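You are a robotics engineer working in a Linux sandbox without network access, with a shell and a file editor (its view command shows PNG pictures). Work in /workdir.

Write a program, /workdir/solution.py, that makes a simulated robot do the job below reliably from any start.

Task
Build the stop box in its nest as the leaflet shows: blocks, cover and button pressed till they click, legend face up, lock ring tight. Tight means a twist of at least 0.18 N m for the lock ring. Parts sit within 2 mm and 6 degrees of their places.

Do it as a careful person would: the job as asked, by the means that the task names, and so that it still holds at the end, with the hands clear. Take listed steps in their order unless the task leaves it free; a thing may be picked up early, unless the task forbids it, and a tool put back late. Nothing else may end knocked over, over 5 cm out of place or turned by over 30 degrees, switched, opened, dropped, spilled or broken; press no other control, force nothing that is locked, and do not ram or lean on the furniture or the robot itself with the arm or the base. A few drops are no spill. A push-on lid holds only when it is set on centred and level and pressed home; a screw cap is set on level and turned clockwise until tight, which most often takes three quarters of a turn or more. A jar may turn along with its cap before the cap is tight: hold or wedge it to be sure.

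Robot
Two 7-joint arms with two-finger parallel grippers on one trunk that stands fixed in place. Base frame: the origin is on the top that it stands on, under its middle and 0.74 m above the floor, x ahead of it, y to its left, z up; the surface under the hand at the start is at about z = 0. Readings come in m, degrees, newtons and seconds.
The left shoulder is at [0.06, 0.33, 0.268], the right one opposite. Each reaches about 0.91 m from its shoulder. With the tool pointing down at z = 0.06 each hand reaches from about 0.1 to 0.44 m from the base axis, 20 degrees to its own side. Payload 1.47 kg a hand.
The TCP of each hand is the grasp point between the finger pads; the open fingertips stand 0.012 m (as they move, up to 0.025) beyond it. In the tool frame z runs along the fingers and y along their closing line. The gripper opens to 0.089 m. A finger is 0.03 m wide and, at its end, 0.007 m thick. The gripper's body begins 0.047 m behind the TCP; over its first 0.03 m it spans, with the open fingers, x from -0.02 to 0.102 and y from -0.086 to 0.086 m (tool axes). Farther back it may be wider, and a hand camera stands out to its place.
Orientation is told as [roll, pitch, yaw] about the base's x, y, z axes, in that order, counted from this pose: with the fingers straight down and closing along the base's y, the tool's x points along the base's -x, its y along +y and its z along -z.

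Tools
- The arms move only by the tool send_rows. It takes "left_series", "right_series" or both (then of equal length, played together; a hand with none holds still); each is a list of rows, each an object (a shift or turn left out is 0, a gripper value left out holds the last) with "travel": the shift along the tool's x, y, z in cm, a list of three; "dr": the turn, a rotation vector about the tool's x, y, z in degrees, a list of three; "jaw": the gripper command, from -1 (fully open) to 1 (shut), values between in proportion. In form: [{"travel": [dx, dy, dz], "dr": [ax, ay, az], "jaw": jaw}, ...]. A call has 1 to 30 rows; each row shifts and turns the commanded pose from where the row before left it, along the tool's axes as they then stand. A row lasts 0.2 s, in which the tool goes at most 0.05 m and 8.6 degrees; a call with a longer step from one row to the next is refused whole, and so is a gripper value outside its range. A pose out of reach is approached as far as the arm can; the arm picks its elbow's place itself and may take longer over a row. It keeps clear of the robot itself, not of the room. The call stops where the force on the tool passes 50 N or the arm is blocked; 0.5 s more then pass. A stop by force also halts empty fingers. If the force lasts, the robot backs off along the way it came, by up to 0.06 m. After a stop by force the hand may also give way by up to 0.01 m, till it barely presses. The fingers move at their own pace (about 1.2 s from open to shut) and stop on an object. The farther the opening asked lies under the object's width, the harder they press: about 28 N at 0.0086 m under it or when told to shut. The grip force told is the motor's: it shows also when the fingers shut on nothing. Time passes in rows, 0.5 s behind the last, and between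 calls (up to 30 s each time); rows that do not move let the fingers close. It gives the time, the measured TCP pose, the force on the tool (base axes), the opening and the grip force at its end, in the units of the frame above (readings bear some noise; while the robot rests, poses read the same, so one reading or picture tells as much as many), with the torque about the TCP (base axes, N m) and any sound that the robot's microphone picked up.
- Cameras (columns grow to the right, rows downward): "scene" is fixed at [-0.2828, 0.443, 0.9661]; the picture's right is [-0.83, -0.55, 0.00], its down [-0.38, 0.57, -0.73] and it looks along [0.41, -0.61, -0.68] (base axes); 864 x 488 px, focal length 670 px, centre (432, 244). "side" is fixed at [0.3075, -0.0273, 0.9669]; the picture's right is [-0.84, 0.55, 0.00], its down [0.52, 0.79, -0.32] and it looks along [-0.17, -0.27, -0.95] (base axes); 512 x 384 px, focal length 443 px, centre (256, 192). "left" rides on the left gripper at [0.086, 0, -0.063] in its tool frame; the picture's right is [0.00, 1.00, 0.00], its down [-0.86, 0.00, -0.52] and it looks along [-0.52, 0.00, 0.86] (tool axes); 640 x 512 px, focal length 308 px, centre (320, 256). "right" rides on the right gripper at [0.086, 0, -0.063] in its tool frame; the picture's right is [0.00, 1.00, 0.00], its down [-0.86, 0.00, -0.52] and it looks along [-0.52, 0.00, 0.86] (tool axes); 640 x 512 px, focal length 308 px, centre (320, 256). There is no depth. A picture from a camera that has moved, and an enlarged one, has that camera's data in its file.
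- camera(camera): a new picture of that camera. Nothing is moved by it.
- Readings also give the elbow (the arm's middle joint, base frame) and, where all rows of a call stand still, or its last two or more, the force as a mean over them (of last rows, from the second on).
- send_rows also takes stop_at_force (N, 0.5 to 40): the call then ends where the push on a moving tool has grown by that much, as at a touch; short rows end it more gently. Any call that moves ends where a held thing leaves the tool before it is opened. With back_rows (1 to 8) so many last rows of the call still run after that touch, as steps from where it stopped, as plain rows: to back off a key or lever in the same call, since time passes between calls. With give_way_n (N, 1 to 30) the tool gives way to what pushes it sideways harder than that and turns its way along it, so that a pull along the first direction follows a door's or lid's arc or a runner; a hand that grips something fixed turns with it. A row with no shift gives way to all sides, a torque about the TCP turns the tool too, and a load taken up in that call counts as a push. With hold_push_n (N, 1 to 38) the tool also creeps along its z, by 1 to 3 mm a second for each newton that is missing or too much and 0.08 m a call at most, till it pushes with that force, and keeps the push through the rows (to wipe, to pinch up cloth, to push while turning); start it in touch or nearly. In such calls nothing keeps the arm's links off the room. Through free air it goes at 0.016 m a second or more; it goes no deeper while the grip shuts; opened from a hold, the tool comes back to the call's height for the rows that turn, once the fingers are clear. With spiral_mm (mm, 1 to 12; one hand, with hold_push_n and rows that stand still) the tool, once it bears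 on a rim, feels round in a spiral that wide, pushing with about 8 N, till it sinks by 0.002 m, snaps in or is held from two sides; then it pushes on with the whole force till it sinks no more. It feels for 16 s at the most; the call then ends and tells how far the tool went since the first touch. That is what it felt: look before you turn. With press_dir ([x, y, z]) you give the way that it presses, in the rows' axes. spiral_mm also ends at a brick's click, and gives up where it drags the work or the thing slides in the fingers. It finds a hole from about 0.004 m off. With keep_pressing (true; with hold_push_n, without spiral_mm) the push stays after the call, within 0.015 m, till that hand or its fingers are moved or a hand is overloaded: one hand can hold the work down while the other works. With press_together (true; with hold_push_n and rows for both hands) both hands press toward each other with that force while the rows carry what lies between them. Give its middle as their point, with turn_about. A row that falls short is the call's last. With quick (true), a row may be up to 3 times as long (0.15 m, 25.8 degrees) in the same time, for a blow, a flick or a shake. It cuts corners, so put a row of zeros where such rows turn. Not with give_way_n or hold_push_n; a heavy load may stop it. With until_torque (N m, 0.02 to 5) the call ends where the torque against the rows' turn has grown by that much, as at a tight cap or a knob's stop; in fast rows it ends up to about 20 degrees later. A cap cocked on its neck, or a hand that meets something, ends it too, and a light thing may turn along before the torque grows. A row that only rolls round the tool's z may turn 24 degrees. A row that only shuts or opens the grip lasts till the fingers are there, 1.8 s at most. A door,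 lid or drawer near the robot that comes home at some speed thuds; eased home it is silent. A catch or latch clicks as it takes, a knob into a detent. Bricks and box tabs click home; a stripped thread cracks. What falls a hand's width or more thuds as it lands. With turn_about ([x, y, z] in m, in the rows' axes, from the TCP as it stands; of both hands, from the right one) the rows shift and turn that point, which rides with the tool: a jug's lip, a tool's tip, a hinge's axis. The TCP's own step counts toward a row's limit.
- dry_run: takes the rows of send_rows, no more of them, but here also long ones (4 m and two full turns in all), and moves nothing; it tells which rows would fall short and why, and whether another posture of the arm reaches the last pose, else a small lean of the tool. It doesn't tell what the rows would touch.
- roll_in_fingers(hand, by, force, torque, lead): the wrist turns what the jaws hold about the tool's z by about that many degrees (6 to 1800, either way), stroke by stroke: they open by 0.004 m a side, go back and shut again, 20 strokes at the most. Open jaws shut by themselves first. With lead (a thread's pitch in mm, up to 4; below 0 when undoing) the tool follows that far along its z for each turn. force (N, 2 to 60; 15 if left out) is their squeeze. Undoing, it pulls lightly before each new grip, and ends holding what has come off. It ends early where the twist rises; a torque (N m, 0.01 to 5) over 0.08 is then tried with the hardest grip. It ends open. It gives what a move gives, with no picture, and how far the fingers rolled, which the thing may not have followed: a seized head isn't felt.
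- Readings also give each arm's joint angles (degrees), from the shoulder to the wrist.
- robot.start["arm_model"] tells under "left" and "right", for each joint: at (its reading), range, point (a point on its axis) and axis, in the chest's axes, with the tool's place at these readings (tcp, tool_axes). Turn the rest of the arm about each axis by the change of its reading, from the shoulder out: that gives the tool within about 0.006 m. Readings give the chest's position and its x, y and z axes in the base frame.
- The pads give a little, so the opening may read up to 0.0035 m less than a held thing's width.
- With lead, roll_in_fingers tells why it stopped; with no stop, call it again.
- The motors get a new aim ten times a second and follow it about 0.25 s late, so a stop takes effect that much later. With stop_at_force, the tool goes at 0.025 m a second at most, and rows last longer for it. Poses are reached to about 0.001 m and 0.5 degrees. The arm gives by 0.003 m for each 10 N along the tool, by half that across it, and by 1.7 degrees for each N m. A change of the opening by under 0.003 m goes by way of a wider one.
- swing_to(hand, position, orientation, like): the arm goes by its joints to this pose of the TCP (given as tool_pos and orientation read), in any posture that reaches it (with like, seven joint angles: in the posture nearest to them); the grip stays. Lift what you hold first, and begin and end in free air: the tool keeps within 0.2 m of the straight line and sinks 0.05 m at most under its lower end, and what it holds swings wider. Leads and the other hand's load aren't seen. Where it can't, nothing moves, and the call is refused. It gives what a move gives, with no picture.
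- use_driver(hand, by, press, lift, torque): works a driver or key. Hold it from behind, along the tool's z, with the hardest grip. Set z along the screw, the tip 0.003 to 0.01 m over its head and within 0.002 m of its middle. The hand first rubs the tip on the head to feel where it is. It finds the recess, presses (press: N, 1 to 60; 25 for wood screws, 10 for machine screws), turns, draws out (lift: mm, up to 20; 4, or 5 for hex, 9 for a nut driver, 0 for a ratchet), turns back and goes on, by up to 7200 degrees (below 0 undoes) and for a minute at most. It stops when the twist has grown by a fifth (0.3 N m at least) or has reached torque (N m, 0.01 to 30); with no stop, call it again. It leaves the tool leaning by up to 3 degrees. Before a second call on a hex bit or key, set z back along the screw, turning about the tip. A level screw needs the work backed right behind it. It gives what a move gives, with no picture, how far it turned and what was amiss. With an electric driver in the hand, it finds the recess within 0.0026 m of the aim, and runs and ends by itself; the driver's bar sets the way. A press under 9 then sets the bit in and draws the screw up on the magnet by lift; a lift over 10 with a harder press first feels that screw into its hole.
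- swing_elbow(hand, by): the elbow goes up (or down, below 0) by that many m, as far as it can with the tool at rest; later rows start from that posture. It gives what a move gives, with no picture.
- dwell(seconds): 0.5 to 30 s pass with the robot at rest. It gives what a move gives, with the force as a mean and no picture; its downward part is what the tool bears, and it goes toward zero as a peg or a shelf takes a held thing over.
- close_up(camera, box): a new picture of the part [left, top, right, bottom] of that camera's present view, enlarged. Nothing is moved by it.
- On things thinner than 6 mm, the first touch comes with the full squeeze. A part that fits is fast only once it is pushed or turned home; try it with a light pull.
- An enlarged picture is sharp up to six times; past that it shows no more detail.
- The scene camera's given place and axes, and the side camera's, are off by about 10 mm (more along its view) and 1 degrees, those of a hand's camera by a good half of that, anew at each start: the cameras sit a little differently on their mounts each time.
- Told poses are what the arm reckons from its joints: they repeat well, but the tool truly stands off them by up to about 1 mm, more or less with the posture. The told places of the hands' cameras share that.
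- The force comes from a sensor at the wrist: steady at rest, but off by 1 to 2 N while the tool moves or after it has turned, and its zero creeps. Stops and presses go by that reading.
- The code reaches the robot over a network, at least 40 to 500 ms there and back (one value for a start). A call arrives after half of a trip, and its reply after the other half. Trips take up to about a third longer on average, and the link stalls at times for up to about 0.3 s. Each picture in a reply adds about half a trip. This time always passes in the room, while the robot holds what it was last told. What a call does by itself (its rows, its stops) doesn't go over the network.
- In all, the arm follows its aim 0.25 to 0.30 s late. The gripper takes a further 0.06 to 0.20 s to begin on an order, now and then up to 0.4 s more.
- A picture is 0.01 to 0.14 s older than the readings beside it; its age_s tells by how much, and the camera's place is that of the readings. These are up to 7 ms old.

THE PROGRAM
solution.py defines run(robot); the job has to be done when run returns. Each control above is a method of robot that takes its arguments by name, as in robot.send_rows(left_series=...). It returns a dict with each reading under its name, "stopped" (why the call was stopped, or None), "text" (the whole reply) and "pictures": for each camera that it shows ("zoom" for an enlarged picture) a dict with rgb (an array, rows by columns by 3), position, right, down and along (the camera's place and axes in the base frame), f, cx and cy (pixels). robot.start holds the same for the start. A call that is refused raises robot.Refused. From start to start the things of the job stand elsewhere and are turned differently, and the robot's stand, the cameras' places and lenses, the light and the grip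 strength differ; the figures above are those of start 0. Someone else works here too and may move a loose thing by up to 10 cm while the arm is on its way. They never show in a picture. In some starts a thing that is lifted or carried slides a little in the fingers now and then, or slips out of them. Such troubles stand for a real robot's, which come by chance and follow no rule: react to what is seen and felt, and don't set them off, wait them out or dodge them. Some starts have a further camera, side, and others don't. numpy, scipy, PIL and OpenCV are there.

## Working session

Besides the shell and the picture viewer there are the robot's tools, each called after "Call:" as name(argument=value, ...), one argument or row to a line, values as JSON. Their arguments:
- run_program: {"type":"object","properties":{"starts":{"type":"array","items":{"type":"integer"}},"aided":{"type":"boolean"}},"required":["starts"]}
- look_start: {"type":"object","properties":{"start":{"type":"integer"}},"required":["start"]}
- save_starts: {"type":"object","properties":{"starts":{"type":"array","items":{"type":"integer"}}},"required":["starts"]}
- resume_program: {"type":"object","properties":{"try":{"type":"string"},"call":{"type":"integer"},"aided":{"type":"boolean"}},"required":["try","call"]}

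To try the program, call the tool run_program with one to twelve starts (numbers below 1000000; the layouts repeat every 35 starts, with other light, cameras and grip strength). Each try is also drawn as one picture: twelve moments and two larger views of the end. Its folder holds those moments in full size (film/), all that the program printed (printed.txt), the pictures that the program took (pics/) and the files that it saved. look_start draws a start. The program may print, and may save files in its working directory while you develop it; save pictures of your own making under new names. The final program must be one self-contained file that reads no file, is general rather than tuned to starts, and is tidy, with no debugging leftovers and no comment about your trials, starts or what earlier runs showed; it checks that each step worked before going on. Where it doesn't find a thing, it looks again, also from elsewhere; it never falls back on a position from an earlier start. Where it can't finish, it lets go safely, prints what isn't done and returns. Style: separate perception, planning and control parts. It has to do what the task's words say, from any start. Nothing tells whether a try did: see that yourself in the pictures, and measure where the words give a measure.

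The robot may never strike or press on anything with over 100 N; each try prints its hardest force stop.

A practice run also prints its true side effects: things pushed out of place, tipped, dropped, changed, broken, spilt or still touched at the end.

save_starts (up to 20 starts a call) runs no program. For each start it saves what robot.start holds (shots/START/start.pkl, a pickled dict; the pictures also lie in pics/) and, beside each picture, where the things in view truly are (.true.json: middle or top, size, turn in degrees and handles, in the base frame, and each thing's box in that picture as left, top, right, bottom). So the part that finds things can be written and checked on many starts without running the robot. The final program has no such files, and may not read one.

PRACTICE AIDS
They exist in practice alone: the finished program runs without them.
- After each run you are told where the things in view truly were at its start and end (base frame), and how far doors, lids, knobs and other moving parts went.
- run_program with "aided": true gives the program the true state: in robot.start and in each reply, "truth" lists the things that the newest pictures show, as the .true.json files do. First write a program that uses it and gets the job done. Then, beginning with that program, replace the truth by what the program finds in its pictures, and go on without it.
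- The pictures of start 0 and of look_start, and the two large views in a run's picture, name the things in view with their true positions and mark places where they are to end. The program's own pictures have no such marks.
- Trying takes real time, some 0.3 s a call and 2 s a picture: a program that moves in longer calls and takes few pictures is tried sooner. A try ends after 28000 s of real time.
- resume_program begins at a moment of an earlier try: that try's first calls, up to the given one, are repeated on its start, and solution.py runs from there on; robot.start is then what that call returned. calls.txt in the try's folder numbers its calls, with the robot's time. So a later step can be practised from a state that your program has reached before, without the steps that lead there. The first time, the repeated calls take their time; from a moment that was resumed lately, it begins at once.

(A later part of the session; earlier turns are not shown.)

View /workdir/tmp/o.png

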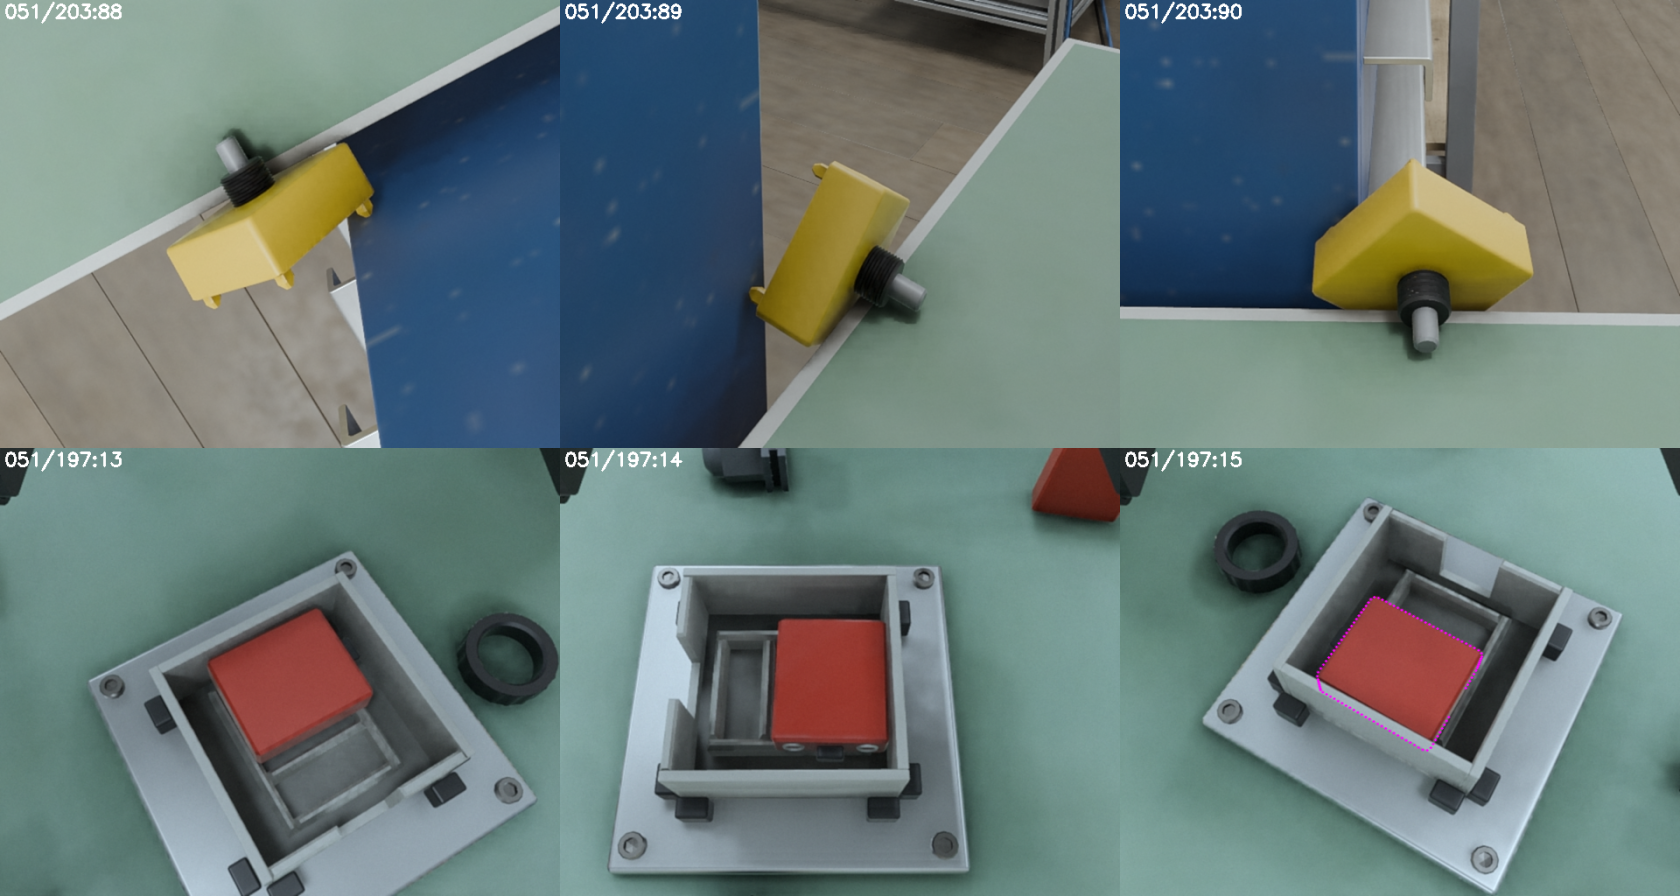

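```bash
cd /workdir; ls; ls dev; wc -l src/*; cat dev/build.sh; cat dev/rs.sh; cat dev/t_resume.py
```

```text
__pycache__
dev
pics
runs
shots
solution.py
src
start0
tmp
P0.pkl
P1.pkl
build.sh
bundle.pkl
c1.py
c2.py
c3.py
c4.py
c5.py
c6.py
c7.py
c8.py
c9.py
cal1.py
cal2.py
common.py
d2.py
devlib.py
dims.py
drops.py
e1.py
e10.py
e11.py
e12.py
e2.py
e3.py
e4.py
e40.py
e41.py
e42.py
e43.py
e44.py
e45.py
e46.py
e47.py
e48.py
e49.py
e5.py
e50.py
e51.py
e6.py
e7.py
e8.py
e9.py
exp_common.py
f1.py
f2.py
f3.py
fingers.pkl
fit0.py
g1.py
g2.py
g3.py
g4.py
h1.py
h2.py
ins.py
k1.py
k2.py
kin.py
l1.py
lay.py
lg.sh
lib0.py
log.py
m1.py
m2.py
m3.py
m4.py
m5.py
m6.py
mnt.py
mnt2.py
mv.py
p1.py
p2.py
p3.py
q.py
r1.py
r2.py
rs.sh
show.py
sub.py
summ.py
sv.py
t_drop.py
t_fault.py
t_flip.py
t_oracle.py
t_resume.py
t_third.py
v1.py
y1.py
y2.py
y3.py
y4.py
y5.py
z1.py
z2.py
z3.py
z4.py
   125 src/00_head.py
   151 src/10_shapes.py
   224 src/20_view.py
   133 src/25_kinds.py
    99 src/30_find.py
    53 src/35_room.py
   162 src/36_measure.py
   213 src/37_locate.py
    70 src/40_chain.py
   297 src/45_plan.py
   153 src/50_arm.py
   324 src/60_hands.py
   311 src/70_job.py
  2315 total
#!/bin/bash
# build.sh [final | tail.py]
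cd /workdir
if [ "$1" = final ]; then cat src/[0-9]*.py | grep -v '  #D$' > solution.py; else cat src/[0-9]*.py dev/log.py $1 > solution.py; fi
python3 -m py_compile solution.py
#!/bin/bash
# rs.sh DONE x y STEPS
cd /workdir/dev; (echo "DONE=$1; LOST=($2,$3); STEPS=$4; BUMP=(${5:-$2},${6:-$3})"; cat t_resume.py) > /tmp/tail.py; ./build.sh /tmp/tail.py


def run(robot):
    try: _resumed(robot)
    except Exception: note(traceback.format_exc()); raise

def _resumed(robot):
    hands = Hands(robot); hands.start()
    order = ["red block", "green block", "red block", "gland", "cover", "legend", "ring", "button"]
    seats = [shift(-16.2, 0, 10), shift(0, 0, 10), shift(16.2, 0, 10), shift(32.5, 0, 14.5), shift(z=29), shift(z=62), shift(z=65)]
    nest = hands.survey([KINDS[n] for n in order[DONE + 1:]])
    a = Assembly(hands, nest)
    for n, p in list(zip(order, seats))[:DONE]:
        t = Thing(KINDS[n], nest @ p); hands.planner.fixed.append(t)
        if "block" in n: a.landmarks.append(t)
        if n == "cover": a.landmarks = [t]
    room = hands.planner.room
    room.cloud = room.cloud[(np.linalg.norm(room.cloud[:, :2] - BUMP, axis=1) > 75) | (room.cloud[:, 2] > 130)]
    near = (np.linalg.norm(room.cells - BUMP, axis=2) < 75) & (room.heights < 130); room.heights[near] = 0
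    hands.astray.append(Thing(KINDS[order[DONE]], shift(*LOST, 0)))
    for n, fit in list(zip(order, a.steps()))[DONE:DONE + STEPS]:
        note("STEP", n); fit(KINDS[n])
    hands.withdraw()
_look = Arm.look
def look(self, around=None, radius=0.0):
    if self.side not in self.robot.start["pictures"]:
        self.robot.start["pictures"].update(self.robot.camera(camera=self.side)["pictures"])
    return _look(self, around, radius)
Arm.look = look
```

```bash
cd /workdir; cat src/60_hands.py
```

```text
# ======================================================================================
# Control: finding, taking and carrying parts
# ======================================================================================

class Unfinished(Exception):
    """The job cannot go on."""


class Mishap(Exception):
    """A step went wrong in a way that allows another try."""


class Hands:
    """Both arms, what is known of the table, and the part that is being carried."""

    def __init__(self, robot):
        readings = dict(robot.start)
        self.arms = {side: Arm(robot, side, readings) for side in ("right", "left")}
        self.planner = Planner({side: arm.chain for side, arm in self.arms.items()})
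        self.arm, self.load = self.arms["right"], None
        self.astray = []  # parts that have to be sought, each where it was last seen

    def start(self):
        for arm in self.arms.values():
            arm.follow(at_height(arm.aim, max(380, arm.aim[2, 3])), step=40)
        self.arm = self.arms["left"]
        self.use("right")

    def use(self, side):
        """Parks the arm at work if the other one is to take over."""
        parking = PARKING[self.arm.side]
        if self.arm.side != side and distance(self.arm.aim, parking) > 5 and not self.travel(parking):
            raise Unfinished(f"the {self.arm.side} arm did not get out of the way")
        self.arm = self.arms[side]

    def move(self, *poses, **options):
        there = self.arm.follow(*poses, **options)
        self.check_load()
        return there

    def rise(self, by):
        self.move(shift(z=by) @ self.arm.aim, step=15)

    def travel(self, goal, gap=None):
        """Goes to a pose by a low route, or else by a higher one; tells whether it got there."""
        if not self.arm.can_reach(goal):
            note("NO REACH", vec(goal))  #D
            return False
        return any(self.swing_over(goal, gap, heights) for heights in (ROUTE_HEIGHTS, ROUTE_HEIGHTS[2:]))

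    def swing_over(self, goal, gap, heights):
        """Rises, swings over and comes down to a pose; tells whether it got there."""
        arm = self.arm
        route = self.planner.route(arm.side, arm.aim, arm.joints, goal, max(arm.gap, gap or 0), self.load, heights)
        if route is None:
            note("NO ROUTE", vec(arm.aim), vec(goal))  #D
            return False
        if distance(arm.aim, route[0]) > 3 and not self.move(route[0]) and distance(arm.pose, route[0]) > 25:
            return False
        if gap is not None and abs(arm.gap - gap) > 2:
            arm.set_gap(gap)
        for pose in route[1:]:
            there = arm.swing(pose)
            self.check_load()
            if not there:
                return False
        return distance(route[-1], goal) < 0.1 or arm.can_follow(goal) and self.move(goal)

    def check_load(self):
        """Notices a part that has slipped out of the fingers."""
        arm, load = self.arm, self.load
        if load and arm.gap < load.width - 4:
            arm.set_gap(0)
            if arm.gap < 2:
                self.astray.append(self.release(load.width + 4))
                note("SLIPPED", load.kind.name)  #D
                raise Mishap(f"the {load.kind.name} slipped out of the fingers")
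            load.width, load.upright = arm.gap, False

    def release(self, gap):
        """Opens the fingers and returns the part as they held it."""
        thing = Thing(self.load.kind, self.arm.pose @ self.load.held)
        self.arm.set_gap(gap)
        self.load = None
        return thing

    def views_from(self, stations, around=None, radius=0.0):
        self.use("right")
        return [self.arm.look(around, radius) for station in stations if self.travel(station, FULL_GAP)]

    def survey(self, kinds):
        """Finds the nest and the parts and maps the room; returns the pose of the nest."""
        camera, planner = self.arm.camera, self.planner
        views = self.views_from(STATIONS) or [self.arm.look()]
        camera.learn_colours(views)
        nest = self.find_nest(views)
        if nest is None:
            views += self.views_from(MORE_STATIONS)
            nest = self.find_nest(views)
        if nest is None:
            raise Unfinished("the nest was not found")
        planner.fixed = [Thing(KINDS["nest"], nest)]
        planner.loose = find_things(views, kinds, planner.fixed)
        if len(planner.loose) < len(kinds):
            views += self.views_from(MORE_STATIONS)
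            planner.loose = find_things(views, kinds, planner.fixed)
        missing = Counter(kinds) - Counter(thing.kind for thing in planner.loose)
        self.astray = [Thing(kind, nest) for kind in missing.elements()]
        for thing in planner.loose:
            if thing.pose[2, 3] > 10:
                thing.pose = thing.pose @ turn(z=heading(nest))
                planner.fixed.append(Thing(KINDS["stand"], at_height(thing.pose, 0)))
        planner.room = Room(views, planner.fixed + planner.loose)
        log_things(self)  #D
        return nest

    def find_nest(self, views):
        """Looks closely at what seems to be the nest, which also tells how the camera sits on the hand."""
        arm = self.arm
        self.planner.room = Room(views, [])
        for _, nest in sorted(candidates(views, KINDS["nest"]), key=SCORE, reverse=True):
            arm.camera.mount, pose, near = CAMERA_MOUNT, nest.pose, []
            side = arm.chain.bearing(pose) + wrap(heading(pose) - arm.chain.bearing(pose), 90)
            for height, radius, sides in ((200, 85, (side - 90, side + 90)), (62, 70, (side + 90, side - 90))):
                stations = [hand_at(*pose[:2, 3], height, side) for side in sides]
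                near += self.views_from(stations, moved(pose, (0, 0, 15)), radius)
                pose, share = calibrate(arm.camera, pose, near, views)
                note("calibrate", share, vec(pose), arm.camera.debug)  #D
                if share < 0.5 or len(near) < 2:
                    break
                self.planner.room = Room(views, [Thing(nest.kind, pose)])
            else:
                arm.camera.calibrated = True
                return pose
        return None

    def find(self, seated):
        """The next loose part of the kind that is to be seated; one that has gone astray comes first."""
        for lost in [thing for thing in self.astray if thing.kind is seated.kind]:
            self.planner.loose.insert(0, self.search(lost, seated))
            self.astray.remove(lost)
            log_things(self)  #D
        return next(thing for thing in self.planner.loose if thing.kind is seated.kind)

    def lose(self, thing):
        self.planner.loose.remove(thing)
        self.astray.append(thing)

    def search(self, lost, seated):
        """Finds a part again. It may lie any way up, and may have dropped onto its seat."""
        planner, kind, finds = self.planner, lost.kind, []
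        known = planner.fixed + planner.loose
        last_seen = seated.middle if apart(lost.middle, seated.middle) < 40 else np.r_[lost.middle[:2], 15]

        def look_at(point):
            note("LEAD", kind.name, point)  #D
            close = self.views_from(planner.viewpoints(point, 90, 3), point, kind.solid.radius + 40)
            guesses = [lost.pose, *(perches(seated.pose) if apart(point, seated.middle) < 40 else ())]
            return locate(close, kind, point, known, guesses)

        for lead in self.leads(kind, last_seen, known):
            score, thing = look_at(lead)
            if 0.9 < score < 1.6 and apart(thing.middle, lead) > 20:
                score, thing = look_at(thing.middle)
            finds.append((score, thing))
            if score > 1.25 or score > 1.1 and is_at(thing, seated.pose):
                break
        score, thing = max(finds, key=SCORE)
        if score < 1.1:
            raise Unfinished(f"the {kind.name} was not found")
        planner.room.forget(thing)
        log_truth(self, kind, thing.pose)  #D
        return thing

    def leads(self, kind, last_seen, known):
        """Points worth a close look: where a part was last seen, then what more and more stations show."""
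        room, views, tried = self.planner.room, [], [last_seen]
        yield last_seen
        stations = sorted(STATIONS + MORE_STATIONS, key=lambda station: apart(station[:3, 3], last_seen))
        for station in self.planner.viewpoints(last_seen, 200, 2) + stations:
            views += self.views_from([station])
            for _, point in sorted(strays(views, kind, known), reverse=True,
                                   key=lambda stray: stray[0] / (100 + apart(stray[1], last_seen))):
                free = room.height_at(point) == 0 or station is stations[-1] and not room.buries(point)
                on_table = point[2] < 45 and free
                on_box = apart(point, self.planner.fixed[0].middle) < 70
                if (on_table or on_box) and in_work_area(point) and all(apart(point, other) > 20 for other in tried):
                    tried.append(point)
                    yield point

    def inspect(self, thing):
        """Measures a part from above, and tells whether it lies about where it was."""
        arm = self.arm
        if thing.exact:
            return True
        view = arm.look(thing.middle, thing.kind.solid.radius + 22)
        if arm.camera.calibrated:
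            pose = measure_on_table(view, thing)
        else:
            arm.camera.learn_colours([arm.look()])
            score, pose = settle([view], thing.kind, thing.pose)
            pose = thing.pose if score > LEAST_MATCH and distance(pose, thing.pose) < 15 else None
        if pose is not None:
            thing.pose = pose
            log_truth(self, thing.kind, pose)  #D
        return pose is not None

    def reaches(self, grasp):
        """Whether its arm can come down to a grasp once the other arm is out of the way."""
        self.use(grasp.side)
        way = [grasp.tool, grasp.hover]
        if distance(self.arm.aim, grasp.hover) > 15:
            way.append(at_height(grasp.hover, ROUTE_HEIGHTS[0]))
        return all(map(self.arm.can_reach, way))

    def approach(self, thing, goal):
        """Brings a hand over a part and returns the grasp that suits it as seen from there."""
        grasp = None
        for _ in range(16):
            earlier = grasp
            grasp = next(filter(self.reaches, islice(self.planner.grasps(thing, goal, earlier), 160)), None)
            if grasp is None:
                if earlier is None:
                    break
                continue
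            if earlier and grasp.resembles(earlier):
                return grasp
            note("GRASP", thing.kind.name, grasp.side, vec(thing.pose), "lean %.0f" % lean(thing.pose), "tool", vec(grasp.tool), "tilt %.0f" % (180 - lean(grasp.tool)), grasp.width, grasp.opening, grasp.final, "cost %.0f" % grasp.cost)  #D
            if not (self.travel(grasp.hover, grasp.opening) and self.arm.can_follow(grasp.above(10), grasp.tool)):
                self.planner.tried.append(grasp)
                grasp = None
            elif not self.inspect(thing):
                self.lose(thing)
                raise Mishap(f"the {thing.kind.name} is no longer where it was")
        raise Unfinished(f"the {thing.kind.name} is out of reach")

    def reach_round(self, thing, grasp):
        """Lowers the open fingers round a part; round a thin one on the table, they feel for the table."""
        arm = self.arm
        if thing.kind.thin and lowest_of_hand(grasp.tool, grasp.width) < 1:
            arm.follow(grasp.hover, gap=grasp.width + 6)
            if arm.follow(grasp.above(5), step=5, stop_at_force=5):
                arm.follow(grasp.above(-4), step=1, stop_at_force=2)
        else:
            arm.follow(grasp.hover, gap=grasp.opening)
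            arm.follow(grasp.above(10), grasp.tool, step=5, stop_at_force=5)
        return distance(arm.pose, grasp.tool) < 2.5

    def lifts_box(self, weight):
        """Whether the box hangs on the hand, which would otherwise bear that weight; twice felt, 2 mm apart."""
        arm, fixed = self.arm, self.planner.fixed
        limit = weight + 0.3 + 0.45 * sum(thing.kind.weight for thing in fixed)
        if apart(arm.pose[:3, 3], fixed[0].middle) > 70 or arm.weigh() < limit:
            return False
        note("HEAVY", -arm.reading("contact_force")[2] - weight, limit - weight)  #D
        self.rise(2)
        return arm.weigh() > limit

    def comes_free(self, grasp, weight):
        """Lifts a gripped part a little, and sets it back if something holds it."""
        start = self.arm.aim
        if self.arm.follow(grasp.above(5), step=2.5, stop_at_force=6) and not self.lifts_box(weight):
            return True
        note("NOT FREE")  #D
        self.arm.follow(start, step=2.5, stop_at_force=6)
        return False

    def pick_up(self, thing, goal=None):
        """Takes a part and lifts it; tells whether it is held in such a way that it can be fitted."""
        grasp = self.approach(thing, goal)
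        arm = self.arm
        weight = arm.weigh() + thing.kind.weight
        if self.reach_round(thing, grasp):
            arm.set_gap(grasp.width - 10)
            load = Load(thing, grasp, arm.pose, arm.gap)
            if abs(arm.gap - grasp.width) < 3.2 and self.comes_free(grasp, weight):
                self.planner.loose.remove(thing)
                self.load = load
                if not grasp.final:
                    self.planner.tried.append(grasp)
                self.move(grasp.above(10), grasp.hover, step=15)
                return grasp.final
            arm.set_gap(grasp.opening)
        arm.follow(grasp.hover, step=15)
        self.planner.tried.append(grasp)
        self.lose(thing)
        raise Mishap(f"the fingers did not get hold of the {thing.kind.name}")

    def put_aside(self):
        """Sets the carried part down on the open table, or else where it was taken from."""
        arm, load = self.arm, self.load
        for tool in self.planner.places(arm.side, load, arm.aim):
            if self.travel(shift(z=45) @ tool) and arm.can_follow(tool):
                if self.move(shift(z=8) @ tool, step=5, stop_at_force=4):
                    self.move(shift(z=-8) @ tool, step=2, stop_at_force=3)
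                thing = self.release(load.grasp.opening)
                note("PUT ASIDE", vec(thing.pose), "lean %.0f" % lean(thing.pose), load.upright)  #D
                if load.upright and lean(thing.pose) < 4 and abs(thing.pose[2, 3]) < 4:
                    self.planner.loose.insert(0, Thing(load.kind, stood(thing.pose)))
                else:
                    self.astray.append(thing)
                self.rise(HOVER)
                return
        raise Unfinished(f"there is no place to set the {load.kind.name} down")

    def take_for_flipped(self, thing):
        """Moves a part to the open table. It looks the same either way up, and counts as upside down from now on."""
        self.planner.loose.insert(0, thing)
        self.pick_up(thing)
        self.put_aside()
        for other in self.planner.loose + self.astray:
            if other.kind is thing.kind:
                other.pose, other.exact = other.pose @ thing.kind.flip, True

    def withdraw(self):
        """Leaves the hands empty and clear of everything."""
        try:
            if self.load:
                self.put_aside()
        except (Unfinished, Mishap) as trouble:
            print(f"While letting go: {trouble}.")
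        self.arm.follow(at_height(self.arm.aim, max(260, self.arm.aim[2, 3])))
```

```bash
cd /workdir; cat src/70_job.py
```

```text
# ======================================================================================
# Control: the steps of the leaflet
# ======================================================================================

def round_about(radius, count):
    """Offsets to try one after another: the middle, then a ring round it."""
    angles = np.linspace(-np.pi, np.pi, count, endpoint=False)
    return [(0, 0), *zip(radius * np.cos(angles), radius * np.sin(angles))]


@dataclass
class Seat:
    """Where a part goes, in the frame of the box, and how it is brought there."""
    kind: Kind
    pose: np.ndarray
    side: float  # toward which the hand's camera is to stand; None if the part may not be turned for that
    clear: float  # the height over the seat from which the part is aimed
    short_by: float  # a part that stops higher than this over the seat has caught on an edge
    opening: float  # the gap of the fingers as they let go
    lowest: float = -2  # the height over the seat down to which the hand feels for it
    seems_farther: float = 0  # how much farther from the camera than it is the held part looks, by its rounded edges
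    follow_up: object = None  # what is done to the part once the fingers have let go


class Assembly:
    """Fits the parts one by one."""
    POCKETS = -16.2, 0, 16.2
    PITCH = 1.5  # of the ring's thread
    TIGHT = 0.25  # N m

    def __init__(self, hands, nest):
        self.hands, self.arm = hands, hands.arms["right"]
        self.nest = nest
        self.outward = self.arm.chain.bearing(nest) - heading(nest)
        self.landmarks = [Thing(KINDS["rim"], nest), Thing(KINDS["slot"], nest)]
        self.clicks_due = 0
        self.presses = []

    def steps(self):
        """What fits each of the parts, in their order."""
        return [partial(self.fit_block, pocket=pocket) for pocket in self.POCKETS] + [
            self.fit_gland, self.fit_cover, self.fit_legend, self.fit_ring, self.fit_button]

    def place(self, seat):
        """Brings a part onto its seat, wherever it lies or falls on the way; returns it as it sits."""
        planner, seated = self.hands.planner, Thing(seat.kind, self.nest @ seat.pose)
        planner.tried.clear()
        for _ in range(16):
            try:
                if self.try_placing(seat, seated):
                    planner.fixed.append(seated)
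                    return seated
            except Mishap as mishap:
                print(f"Trying again: {mishap}.")
                note("MISHAP", mishap)  #D
        raise Unfinished(f"the {seat.kind.name} could not be fitted")

    def try_placing(self, seat, seated):
        """Tells whether the part has got onto its seat; it may first have to be set down and taken anew."""
        hands = self.hands
        if hands.load:
            hands.put_aside()
        self.press_till_clicked()
        thing = hands.find(seated)
        if is_at(thing, seated.pose, seat.short_by):
            hands.planner.loose.remove(thing)
            if not seat.follow_up:
                return True
        elif hands.pick_up(thing, seated.pose if seat.side is None else None):
            self.set_in(seat)
        else:
            return False
        if seat.follow_up:
            seat.follow_up()
        if not self.sees(seated):
            hands.astray.append(seated)
            raise Mishap(f"the {seat.kind.name} is not seen on its seat")
        return True

    def set_in(self, seat):
        """Puts the carried part on its seat and lets go."""
        hands, load, pose = self.hands, self.hands.load, seat.pose
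        if seat.side is not None:
            pose = min(seat.kind.alike(pose), key=lambda pose: abs(wrap(heading(load.tool_for(pose)) - seat.side)))
        if not hands.travel(shift(z=seat.clear + 15) @ load.tool_for(self.nest @ pose)):
            raise Mishap("the hand did not get over the box")
        if not any(self.insert(seat, pose, round_about(*ring)) for ring in ((0.75, 2), (0.9, 4), (1.4, 6), (2, 6))):
            raise Mishap(f"the {seat.kind.name} did not go in")
        hands.release(seat.opening)
        hands.rise(min(seat.clear + 10, 50))

    def sees(self, thing):
        view = self.arm.look(thing.middle, 50)
        log_truth(self.hands, thing.kind, thing.pose)  #D
        return sits_there(view, thing, self.hands.planner.fixed)

    def aim_at(self, seat, pose):
        """Holds the part over a pose in the box, and finds from two pictures where the tool has to go."""
        hands, arm, load = self.hands, self.arm, self.hands.load
        hands.move(shift(z=seat.clear) @ load.tool_for(self.nest @ pose), step=5, stop_at_force=4)
        below = arm.look(moved(self.nest, (0, 0, 40)), 56)
        view = arm.look(moved(arm.pose @ load.held, load.kind.solid.middle), max(load.kind.solid.radius + 8, 36))
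        held = measure_in_hand(view, load.kind, load.held)
        if held is None:
            load.upright = False
        else:
            load.held = held
        if held is None or load.askew:
            raise Mishap(f"the {load.kind.name} does not sit in the fingers as it should")
        parts = [thing for thing in hands.planner.fixed if thing.kind.grips] + [Thing(load.kind, below.tool @ held)]
        box = measure_box(below, self.nest, self.landmarks, parts)
        log_aim(hands, view, held, box)  #D
        return load.tool_for(box @ pose) @ shift(x=-seat.seems_farther)

    def insert(self, seat, pose, offsets):
        """Lowers the part; where it catches on an edge, it is tried a little beside. Tells whether it went in."""
        hands, arm, tool = self.hands, self.arm, self.aim_at(seat, pose)
        clicks, weight = self.clicks(), arm.weigh()
        for offset in offsets:
            goal = shift(z=seat.lowest) @ tool @ shift(*offset)
            hands.move(at_height(goal, arm.aim[2, 3]))
            hands.move(goal, step=2, stop_at_force=3)
            note("insert", np.array(offset), "short by %.1f" % (arm.pose[2, 3] - tool[2, 3]))  #D
            if arm.pose[2, 3] < tool[2, 3] + seat.short_by:
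                return True
            arm.weigh()
            if self.clicks() > clicks:
                return True
            hands.rise(3)
            if hands.lifts_box(weight):
                hands.move(goal, step=1, stop_at_force=8)
                note("ENGAGED", "short by %.1f" % (arm.pose[2, 3] - tool[2, 3]))  #D
                return True
            if self.clicks() < clicks:
                break
        hands.move(shift(z=seat.clear) @ tool, step=15)
        if self.clicks() < clicks:
            raise Mishap("an earlier part has sprung out")
        return False

    def clicks(self):
        """How many parts have been heard to click home and have stayed there."""
        return self.arm.sounds.count("snap") - self.arm.sounds.count("pop")

    def all_clicked(self):
        return self.clicks() >= self.clicks_due

    def click_home(self, tips, gap):
        """Presses on the last part till it has clicked, and on earlier ones if one of them has sprung out."""
        self.clicks_due += 1
        self.presses.append((tips, gap))
        self.press_till_clicked()

    def press_till_clicked(self):
        for forces in ((2, 3, 3, 4, 4, 6, 8), (4, 8, 12, 16, 22)):
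            for tips, gap in reversed(self.presses):
                if not self.all_clicked():
                    self.press(tips, gap, forces, self.all_clicked)
        if not self.all_clicked():
            raise Unfinished("a part does not click home")

    def press(self, tips, gap, forces, done, proud=6):
        """Presses with the fingertips on a part that stands at most so proud, ever harder till it is done.

        Returns how far below the given place the fingertips got.
        """
        hands, arm, touch = self.hands, self.arm, self.nest @ tips @ shift(z=-fingertip(gap) - 1)
        above = shift(z=proud) @ touch
        if distance(arm.aim, above) > 70 or angle_between(arm.aim, above) > 15:
            if not hands.travel(shift(z=20) @ above, gap):
                raise Unfinished("the hand did not get over the box")
        arm.set_gap(gap)
        arm.follow(at_height(above, arm.aim[2, 3]), above, step=10)
        for force in forces:
            arm.follow(shift(z=-12) @ touch, step=1, stop_at_force=force)
            note("press", force, "at %.1f" % (arm.pose[2, 3] - touch[2, 3]))  #D
            if done():
                break
        depth = touch[2, 3] - arm.pose[2, 3]
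        hands.rise(24 + proud)
        return depth

    def fit_block(self, kind, pocket):
        self.landmarks.append(self.place(Seat(kind, shift(pocket, 0, 10), side=0, clear=48, short_by=3.5, opening=44)))
        self.click_home(hand_at(pocket + 7, 0, 51, 0), 14)

    def fit_gland(self, kind):
        self.place(Seat(kind, shift(32.5, 0, 14.5), side=None, clear=52, short_by=17.5, opening=34, lowest=13,
                        seems_farther=0.4, follow_up=self.push_gland))

    def push_gland(self):
        """Pushes the gland down its slot with the shut fingers."""
        def is_down():
            return self.arm.pose[2, 3] - fingertip(0) < 37.8

        side = 180 * round(heading(inverse(self.nest) @ self.arm.aim) / 180)
        self.press(hand_at(41.5, 0, 35.2, side), 0, (5, 10, 16), is_down, proud=20)

    def fit_cover(self, kind):
        cover = self.place(Seat(kind, shift(z=29), side=self.outward, clear=45, short_by=3.5, opening=84,
                                seems_farther=0.7))
        self.landmarks, self.presses = [cover], []
        self.click_home(hand_at(0, 0, 62, self.outward + wrap(45 - self.outward, 90)), 62)

    def fit_legend(self, kind):
        self.place(Seat(kind, shift(z=62), side=None, clear=34, short_by=6, opening=70, seems_farther=0.25))

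    def fit_ring(self, kind):
        ring = self.place(Seat(kind, shift(z=74), side=self.outward, clear=24, short_by=1.5, opening=44, lowest=-4,
                               follow_up=partial(self.try_thread, kind)))
        self.square_legend()
        self.screw_ring()
        ring.pose = at_height(ring.pose, 65)
        if not self.sees(ring):
            raise Unfinished("the lock ring is not down on the legend")
        self.press_till_clicked()

    def try_thread(self, kind):
        """Presses lightly on the ring. Its thread catches one way up only, so one that sinks is turned over."""
        if self.press(hand_at(0, 0, 84, self.outward), 25, [2], done=lambda: True) > 5:
            self.hands.take_for_flipped(Thing(kind, self.nest @ shift(z=65), exact=True))
            raise Mishap("the thread of the ring did not catch")

    def over_box(self, height, wrist, gap):
        """Brings the hand over the middle of the box, with the wrist joint at about that angle."""
        tool = hand_at(*self.nest[:2, 3], height, self.arm.chain.bearing(self.nest) - wrist)
        if not self.hands.travel(tool, gap):
            raise Unfinished("the hand did not get over the box")

    def reach_round(self, width, tips, wrist):
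        """Brings the open fingers round a part on the cover, with their tips at that height once they grip it."""
        self.over_box(tips + fingertip(width) + 25, wrist, width + 11)
        if not self.arm.follow(shift(z=-25) @ self.arm.aim, step=5, stop_at_force=5):
            raise Unfinished("the fingers did not get round a part on the cover")

    def square_legend(self):
        """Turns the legend back if it is askew; it is loose until the ring is tight."""
        arm, things = self.arm, self.hands.planner.fixed
        legend = next(thing for thing in things if thing.kind.lettered)
        for wrist in (0, 50, -50, 100):
            self.over_box(145, wrist, 69)
            askew = lettering_turn(arm.look(legend.middle, 42), legend, things)
            if askew is not None:
                if abs(askew) < 3:
                    return
                self.reach_round(58, 63, -askew / 2)
                arm.set_gap(54)
                arm.roll(askew, abs(askew) / np.ceil(abs(askew) / 8))
                arm.set_gap(69)

    def screw_ring(self):
        """Runs the ring down its thread in light strokes, and tightens it once it resists."""
        arm, turned, resistance = self.arm, 0, 0.09
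        self.reach_round(33, 77, -108)
        while turned < 3600:
            start = arm.aim
            arm.set_gap(29)
            free = arm.roll(216, 24, sink=0.1, until_torque=resistance)
            turned += (heading(start) - heading(arm.aim) + 20) % 360 - 20
            height = max(77 - turned * self.PITCH / 360, 68.5)
            arm.set_gap(44)
            if free and turned < 2600:
                arm.roll(-216, 24)
                arm.follow(at_height(start, height + fingertip(33)))
                continue
            self.reach_round(33, height, 0)
            if self.tighten():
                self.hands.rise(50)
                return
            turned, resistance = turned + 60, min(resistance + 0.04, 0.2)
            self.reach_round(33, height, -108)
        raise Unfinished("the lock ring did not get tight")

    def tighten(self):
        """Turns the ring slowly with the hardest grip; tells whether the twist rose enough."""
        arm = self.arm
        slack = arm.twist
        arm.set_gap(0)
        arm.roll(45, 1.5, until_torque=0.18)
        for _ in range(14):
            if arm.twist - slack > self.TIGHT:
                break
            arm.roll(1.5, 1.5)
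        twist = arm.twist
        arm.set_gap(44)
        note("tighten", slack, twist, arm.twist)  #D
        return twist - (slack + arm.twist) / 2 > 0.21

    def fit_button(self, kind):
        button = self.place(Seat(kind, shift(z=79), side=self.outward, clear=25, short_by=6, opening=52, lowest=3,
                                 seems_farther=0.8))
        self.click_home(hand_at(0, 0, 107, self.outward), 0)
        self.arm.set_gap(FULL_GAP)
        if not self.sees(button):
            raise Unfinished("the button is not down on its seat")


def run(robot):
    hands = Hands(robot)
    left_to_do = ["red block", "green block", "red block", "gland", "cover", "legend", "ring", "button"]
    try:
        hands.start()
        assembly = Assembly(hands, hands.survey([KINDS[name] for name in left_to_do]))
        for fit in assembly.steps():
            note("STEP", left_to_do[0])  #D
            fit(KINDS[left_to_do[0]])
            del left_to_do[0]
    except (Unfinished, robot.Refused) as trouble:
        print(f"Stopped: {trouble}. Not done: {', '.join(left_to_do)}.")
    finally:
        hands.withdraw()
```

```bash
cd /workdir; cat src/45_plan.py
```

```text
STATIONS = [hand_at(x, y, 380, side, tilt) for x, y, side, tilt in (
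    (380, -480, -25, -19), (300, -400, -10, -12), (360, -230, 0, 0), (250, -150, 45, -19), (400, -50, 35, -19),
    (340, 60, 20, 0))]
MORE_STATIONS = [hand_at(x, y, 380, side, tilt) for x, y, side, tilt in (
    (200, 120, 70, -19), (340, -520, -20, 0), (200, -520, -60, -19))]
PARKING = {"left": hand_at(290, 523, 380, 40), "right": hand_at(290, -523, 380, -40)}
TILT_LIMITS = -72, 32  # beyond these the wrist or the camera would meet the table
LOWEST_TIP = 0.5


def in_work_area(point):
    return -30 < point[0] < 640 and -740 < point[1] < 400


def hand_boxes(opening, width=0, load=None):
    """The low and high corners of boxes that fill the hand's half of positive y, as it closes on a width."""
    tip, inner, outer = fingertip(width or opening), width / 2, opening / 2
    held = [moved(load.held, load.kind.solid.corners)] if load else []
    return np.array([((-15, inner, tip - 18), (15, outer + 7, tip)),
                     ((-17.5, inner, tip - 44), (17.5, outer + 13, tip - 18)),
                     ((-19, -40, -50), (19, outer + 26, tip - 44)),
                     ((-22, -60, -100), (22, max(outer + 42, 60), -47)),
                     ((-42, -55, -330), (42, 55, -90)),
                     ((0, -22, -125), (104, 22, -55)),
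                     ((100, -22, -125), (118, 22, -70))] + [(part.min(0), part.max(0)) for part in held], float)


def clearance(cloud, tool, boxes):
    """How far a cloud of points stays from the hand, up to 40; negative where it reaches in."""
    local = moved(inverse(tool), cloud)
    local[:, 1] = np.abs(local[:, 1])
    local = local[((local > boxes[:, 0].min(0) - 40) & (local < boxes[:, 1].max(0) + 40)).all(1), None]
    outside = np.maximum(boxes[:, 0] - local, local - boxes[:, 1])
    return np.min(np.linalg.norm(np.maximum(outside, 0), axis=2) + np.minimum(outside.max(2), 0), initial=40)


def lowest_of_hand(tool, width):
    """The height of the fingertips' lowest corner, or of the rest of the hand less a margin."""
    boxes, up = hand_boxes(width + 4, width), tool[2, :3] * (1, 0, 1)
    heights = (boxes * up).min(1).sum(1) - boxes[:, 1, 1] * abs(tool[2, 1])
    return tool[2, 3] + min(heights[0], heights[1] - 2, heights[2:].min() - 5)


def righting_tilt(held, otherwise=0.0):
    """The tilt of the hand that brings a held part nearest to upright, and the lean that is then left."""
    x, y, z = held[:3, 2]
    wanted, middle = np.degrees(np.arctan2(-x, -z)), np.mean(TILT_LIMITS)
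    tilt = np.clip(middle + wrap(wanted - middle) if abs(y) < 0.5 else otherwise, *TILT_LIMITS)
    return tilt, lean(hand_at(0, 0, 0, 0, tilt) @ held)


@dataclass(eq=False)
class Grasp:
    """How a hand takes a part. A final grasp lets it go straight into the box."""
    side: str
    tool: np.ndarray
    part: np.ndarray  # the pose of the part once the fingers have closed
    width: float
    opening: float
    final: bool
    merit: float

    def above(self, height):
        """The pose from which the fingers come down on both sides of the part."""
        across = self.tool[:3, 1]
        way = UP - across * across[2]
        return shift(*way * height / way[2]) @ self.tool

    @cached_property
    def hover(self):
        """Where the hand waits over the part. A tilted one is drawn back toward its wrist."""
        back = -self.tool[:3, 2]
        return shift(*70 * back) @ self.above(HOVER - 70 * back[2])

    def resembles(self, other):
        return self.side == other.side and self.width == other.width and self.final == other.final \
            and distance(self.tool, other.tool) < 15 and angle_between(self.tool, other.tool) < 12

    def repeats(self, other):
        """Whether two grasps do the same to a part that lies the same way up, wherever that is."""
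        return self.width == other.width and abs(lean(self.part) - lean(other.part)) < 10 \
            and abs(lean(self.tool) - lean(other.tool)) < 5


class Load:
    """A part in a hand. held is its pose in the tool's frame; the fingers centre it as they close."""

    def __init__(self, thing, grasp, tool, width):
        self.kind, self.grasp, self.width = thing.kind, grasp, width
        self.held = shift(*moved(inverse(tool), grasp.tool[:3, 3]) * (1, 0, 1)) @ inverse(grasp.tool) @ grasp.part
        self.as_taken = self.held
        self.upright = lean(thing.pose) < 4

    @property
    def askew(self):
        """Whether the part has swung or slid so far that the fingers would not fit beside it in the box."""
        slide = moved(self.held @ inverse(self.as_taken), (0, 0, fingertip(self.width) - 6))
        note("ASKEW", self.kind.name, "%.1f" % angle_between(self.held, self.as_taken), slide)  #D
        return angle_between(self.held, self.as_taken) > 8 or abs(slide[0]) > 3.5

    def tool_for(self, pose):
        return pose @ inverse(self.held)

    def lowered(self, spot, side):
        """The tool's pose that sets the part down on a spot, as near to upright as it can."""
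        tool = hand_at(0, 0, 0, side, righting_tilt(self.held)[0])
        part = Thing(self.kind, tool @ self.held)
        bottom = min(part.cloud[:, 2].min(), lowest_of_hand(tool, self.grasp.width) - 1)
        return shift(*spot - part.middle[:2], -bottom) @ tool


def final_grasps(thing):
    if lean(thing.pose) < 4:
        for (rank, grip), part in product(enumerate(thing.kind.grips), thing.kind.alike(thing.pose)):
            tool = part @ grip.tool
            tool = shift(z=max(0, LOWEST_TIP - lowest_of_hand(tool, grip.width))) @ tool
            yield Grasp("right", tool, thing.pose, grip.width, grip.width + 15, True, 16 - 4 * rank)


def slope(direction):
    return np.degrees(np.arcsin(np.clip(direction[2], -1, 1)))


def nudges(thing, faces):
    """Turns that the fingers can give a part as they close on two faces: none, on the spot, or toward upright."""
    yield np.zeros(3)
    if thing.kind.period:
        yield from np.outer((20, -20), UP)
        across = (thing.pose @ faces.frame)[:3, 1]
        if 6 < abs(slope(across)) < 30:
            yield slope(across) * np.cross(UP, across) / np.hypot(*across[:2])


def moving_grasps(thing, faces, nudge):
    """Grasps by which a part can be carried to the open table, and be turned upright on the way."""
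    thing = Thing(thing.kind, shift(*thing.middle) @ turn(*nudge) @ shift(*-thing.middle) @ thing.pose)
    frame = thing.pose @ faces.frame
    for across, tilt in product((frame[:3, 1], -frame[:3, 1]), (0, 15, -15, 31, -30, -45, -62)):
        if abs(slope(across)) < 50:
            side = np.degrees(np.arctan2(across[1], across[0])) + 90
            tool = shift(*frame[:3, 3]) @ turn(z=side) @ turn(x=-slope(across)) @ hand_at(0, 0, 0, 0, tilt)
            tilt_down, lean_left = righting_tilt(inverse(tool) @ thing.pose)
            merit = -0.2 * abs(tilt) - 0.1 * abs(tilt_down) - 0.2 * abs(slope(across)) - np.abs(nudge) @ (1, 1, 2) \
                - 0.4 * lean_left - 2 * np.clip(lean_left - thing.kind.steady, 0, 10)
            for placed, hold in finger_places(thing, faces, tool, tilt_down):
                for side, margin in product(("right", "left"), (20,) if nudge.any() else (16, 8)):
                    yield Grasp(side, placed, thing.pose, faces.width, faces.width + margin, False,
                                merit - 15 * (1 - hold) - 20 * (side == "left") - 0.75 * (16 - margin))


def finger_places(thing, faces, centred, tilt_down):
    """Shifts of a tool from the middle of two faces that keep it off the table, with how well each one holds."""
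    points, tip = moved(inverse(centred) @ thing.pose, faces.points), fingertip(faces.width)
    put_down = hand_at(0, 0, 0, 0, tilt_down)
    put_down[2, 3] = -moved(put_down @ inverse(centred) @ thing.pose, thing.kind.solid.corners)[:, 2].min()
    spare = [(lowest_of_hand(tool, faces.width) - least, tool[2])
             for tool, least in ((centred, LOWEST_TIP), (put_down, -2 if thing.kind.thin else 2))]
    for x in (0, 7, -7, 13, -13, 19, -19):
        deepest = min(14 - tip, *((height + x * up[0]) / -up[2] for height, up in spare))
        for z in deepest - np.array([0, 3, 8, 14, 20]):
            behind_tip = z + tip - points[:, 2]
            depth = np.min([14.5 - np.abs(points[:, 0] - x), behind_tip + 1, 34 - behind_tip], axis=0)
            hold = np.mean(np.clip(depth / 3, 0, 1)) * max(1, np.prod(faces.size) / 250)
            if hold > 0.12:
                yield centred @ shift(x, 0, z), np.sqrt(min(hold, 1)) - 0.005 * abs(x)


class Planner:
    """Chooses grasps, free places on the table, viewpoints and routes among the things and the room."""

    def __init__(self, chains):
        self.chains = chains
        self.room = Room([], [])
        self.fixed, self.loose = [], []
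        self.tried = []  # grasps that did not bring the present part into the box

    def obstacles(self, without=None, around=None):
        things = [thing for thing in self.fixed + self.loose if thing is not without]
        cloud = np.vstack([self.room.cloud, *(thing.cloud for thing in things)])
        return cloud if around is None else cloud[np.linalg.norm(cloud[:, :2] - around[:2], axis=1) < 300]

    def winding(self, side, tool):
        wound = abs(wrap(self.chains[side].bearing(tool) - heading(tool)))
        return 0.01 * wound + 0.3 * max(wound - 130, 0)

    def awkwardness(self, side, tool, boxes, cloud):
        """Lack of room round the hand counts most, then a wrist that is wound up."""
        if self.room.buries(moved(tool, boxes.mean(1))):
            return np.inf
        room = clearance(cloud, tool, boxes)
        return max(20 - room, 0) + 2 * max(4 - room, 0) + 6 * max(-room, 0) + self.winding(side, tool)

    def grasps(self, thing, goal=None, earlier=None):
        """Grasps of a part, the best first; the next one is for when the arm does not reach the last.

        goal is the pose that the part has to take, if it may not be turned otherwise. With an earlier grasp they
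        are for the same arm, and one like it is preferred.
        """
        cloud, grasps = self.obstacles(thing, thing.middle), list(final_grasps(thing))
        for faces in thing.kind.faces:
            for nudge in nudges(thing, faces):
                grasps += moving_grasps(thing, faces, nudge)
        queue = [(-grasp.merit - 6 * bool(earlier and grasp.resembles(earlier)), index, False)
                 for index, grasp in enumerate(grasps) if not earlier or grasp.side == earlier.side]
        heapq.heapify(queue)
        barred = []
        while queue:
            cost, index, weighed = heapq.heappop(queue)
            grasp = grasps[index]
            chain = self.chains[grasp.side]
            out = apart(grasp.tool[:3, 3], chain.foot)
            if any(out < other_out + 4 and grasp.resembles(other) for other, other_out in barred):
                continue
            if not weighed:
                boxes = hand_boxes(grasp.opening, grasp.width)
                cost += max(self.awkwardness(grasp.side, tool, boxes, cloud) for tool in (grasp.tool, grasp.hover))
                cost += sum(32 * grasp.resembles(other) + 8 * grasp.repeats(other) for other in self.tried)
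                if grasp.final and goal is not None:
                    cost += self.winding(grasp.side, goal @ inverse(thing.pose) @ grasp.tool)
                if cost < np.inf:
                    heapq.heappush(queue, (cost, index, True))
                continue
            barred.append((grasp, out))
            if chain.reaches(grasp.tool, grasp.hover):
                grasp.cost = cost  #D
                yield grasp

    def places(self, side, load, near):
        """Poses of the tool that set a held part down where the right hand can take it again, the best first."""
        cloud, boxes = self.obstacles(), hand_boxes(load.grasp.opening, load.grasp.width)
        spots = self.room.cells[::2, ::2].reshape(-1, 2)
        reach = np.linalg.norm(spots - self.chains["right"].foot, axis=1)
        spots = spots[(reach > 250) & (reach < 520) & (spots[:, 0] > 180)]
        room = np.minimum(cKDTree(cloud[:, :2]).query(spots)[0],
                          cKDTree(cloud[cloud[:, 2] > 90, :2]).query(spots)[0] - 40)
        merits = np.minimum(room, 85) - 0.05 * np.linalg.norm(spots - near[:2, 3], axis=1)
        options = []
        for spot in spots[np.argsort(-merits)[:200:5]]:
            close, tools = self.obstacles(around=spot), [load.lowered(spot, angle) for angle in range(0, 360, 20)]
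            for cost, index in sorted((self.awkwardness(side, tool, boxes, close), i) for i, tool in enumerate(tools)):
                if cost < np.inf and self.chains[side].reaches(tools[index]):
                    if cost < 8:
                        yield tools[index]
                    else:
                        options.append((cost, tools[index]))
                    break
        yield from (tool for _, tool in sorted(options, key=SCORE)[:3])
        yield load.grasp.tool

    def viewpoints(self, point, away, count):
        """Poses from which the right hand looks at a point from different sides, about that far away if it can."""
        cloud, boxes, options = self.obstacles(around=point), hand_boxes(FULL_GAP), []
        stands = (0, -8), (60, 0), (120, -25), (140, 25), (220, -40), (220, 40)  # how much farther, and the tilt
        for (more, tilt), side in product(stands, range(0, 360, 30)):
            tool = hand_at(*point, side, tilt) @ shift(z=-away - more)
            cost = self.awkwardness("right", tool, boxes, cloud)
            if cost < 10 and self.chains["right"].posture(tool) is not None and self.chains["right"].reaches(tool):
                sight = (tool @ CAMERA_MOUNT)[:3, 3] - point
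                options.append((cost + 0.05 * more, tool, sight / np.linalg.norm(sight)))

        def merit(choice):
            apart = min(np.linalg.norm(first[2] - second[2]) for first, second in combinations(choice, 2))
            return 50 * min(apart, 0.6) - np.mean([option[0] for option in choice])

        best = max(combinations(sorted(options, key=SCORE)[:40], count), key=merit, default=options)
        return sorted((option[1] for option in best),
                      key=lambda tool: wrap(heading(tool) - self.chains["right"].bearing(tool)))

    def route(self, side, start, joints, goal, gap, load, heights):
        """Poses to swing through from above the start, where the arm has these joint angles, to above the goal.

        They are as low as the things allow, and step aside from a tall one before the hand turns.
        """
        chain, cloud, boxes, options = self.chains[side], self.obstacles(), hand_boxes(gap, load=load), []

        def aside(pose):
            ways = pose[:2, 3] - cloud[cloud[:, 2] > min(pose[2, 3], 250), :2]
            way = ways[np.linalg.norm(ways, axis=1).argmin()]
            return shift(*90 * way / (np.linalg.norm(way) + 1e-6)) @ pose

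        for height, detours in sorted(product(heights, ((), (0,), (1,), (0, 1))),
                                      key=lambda way: way[0] + 120 * len(way[1])):
            ends = [at_height(pose, max(height, pose[2, 3])) for pose in (start, goal)]
            poses = [ends[0], *(aside(ends[end]) for end in detours), ends[1]]
            postures = [chain.posture(pose) for pose in poses]
            if postures[0] is None and distance(ends[0], start) < 60:
                postures[0] = joints
            if all(posture is not None for posture in postures):
                tall = cloud[cloud[:, 2] > height - 110]
                rooms = [clearance(tall, chain.forward(posture)[0], boxes) for a, b in zip(postures, postures[1:])
                         for posture in np.linspace(a, b, 2 + int(np.abs(b - a).max() / 4))]
                if min(rooms) >= min(25, max(min(rooms[0], rooms[-1]) - 4, 2)):
                    return poses
                options.append((min(rooms) - 0.01 * height - len(detours), poses))
        return max(options, key=SCORE, default=(0, None))[1]
```

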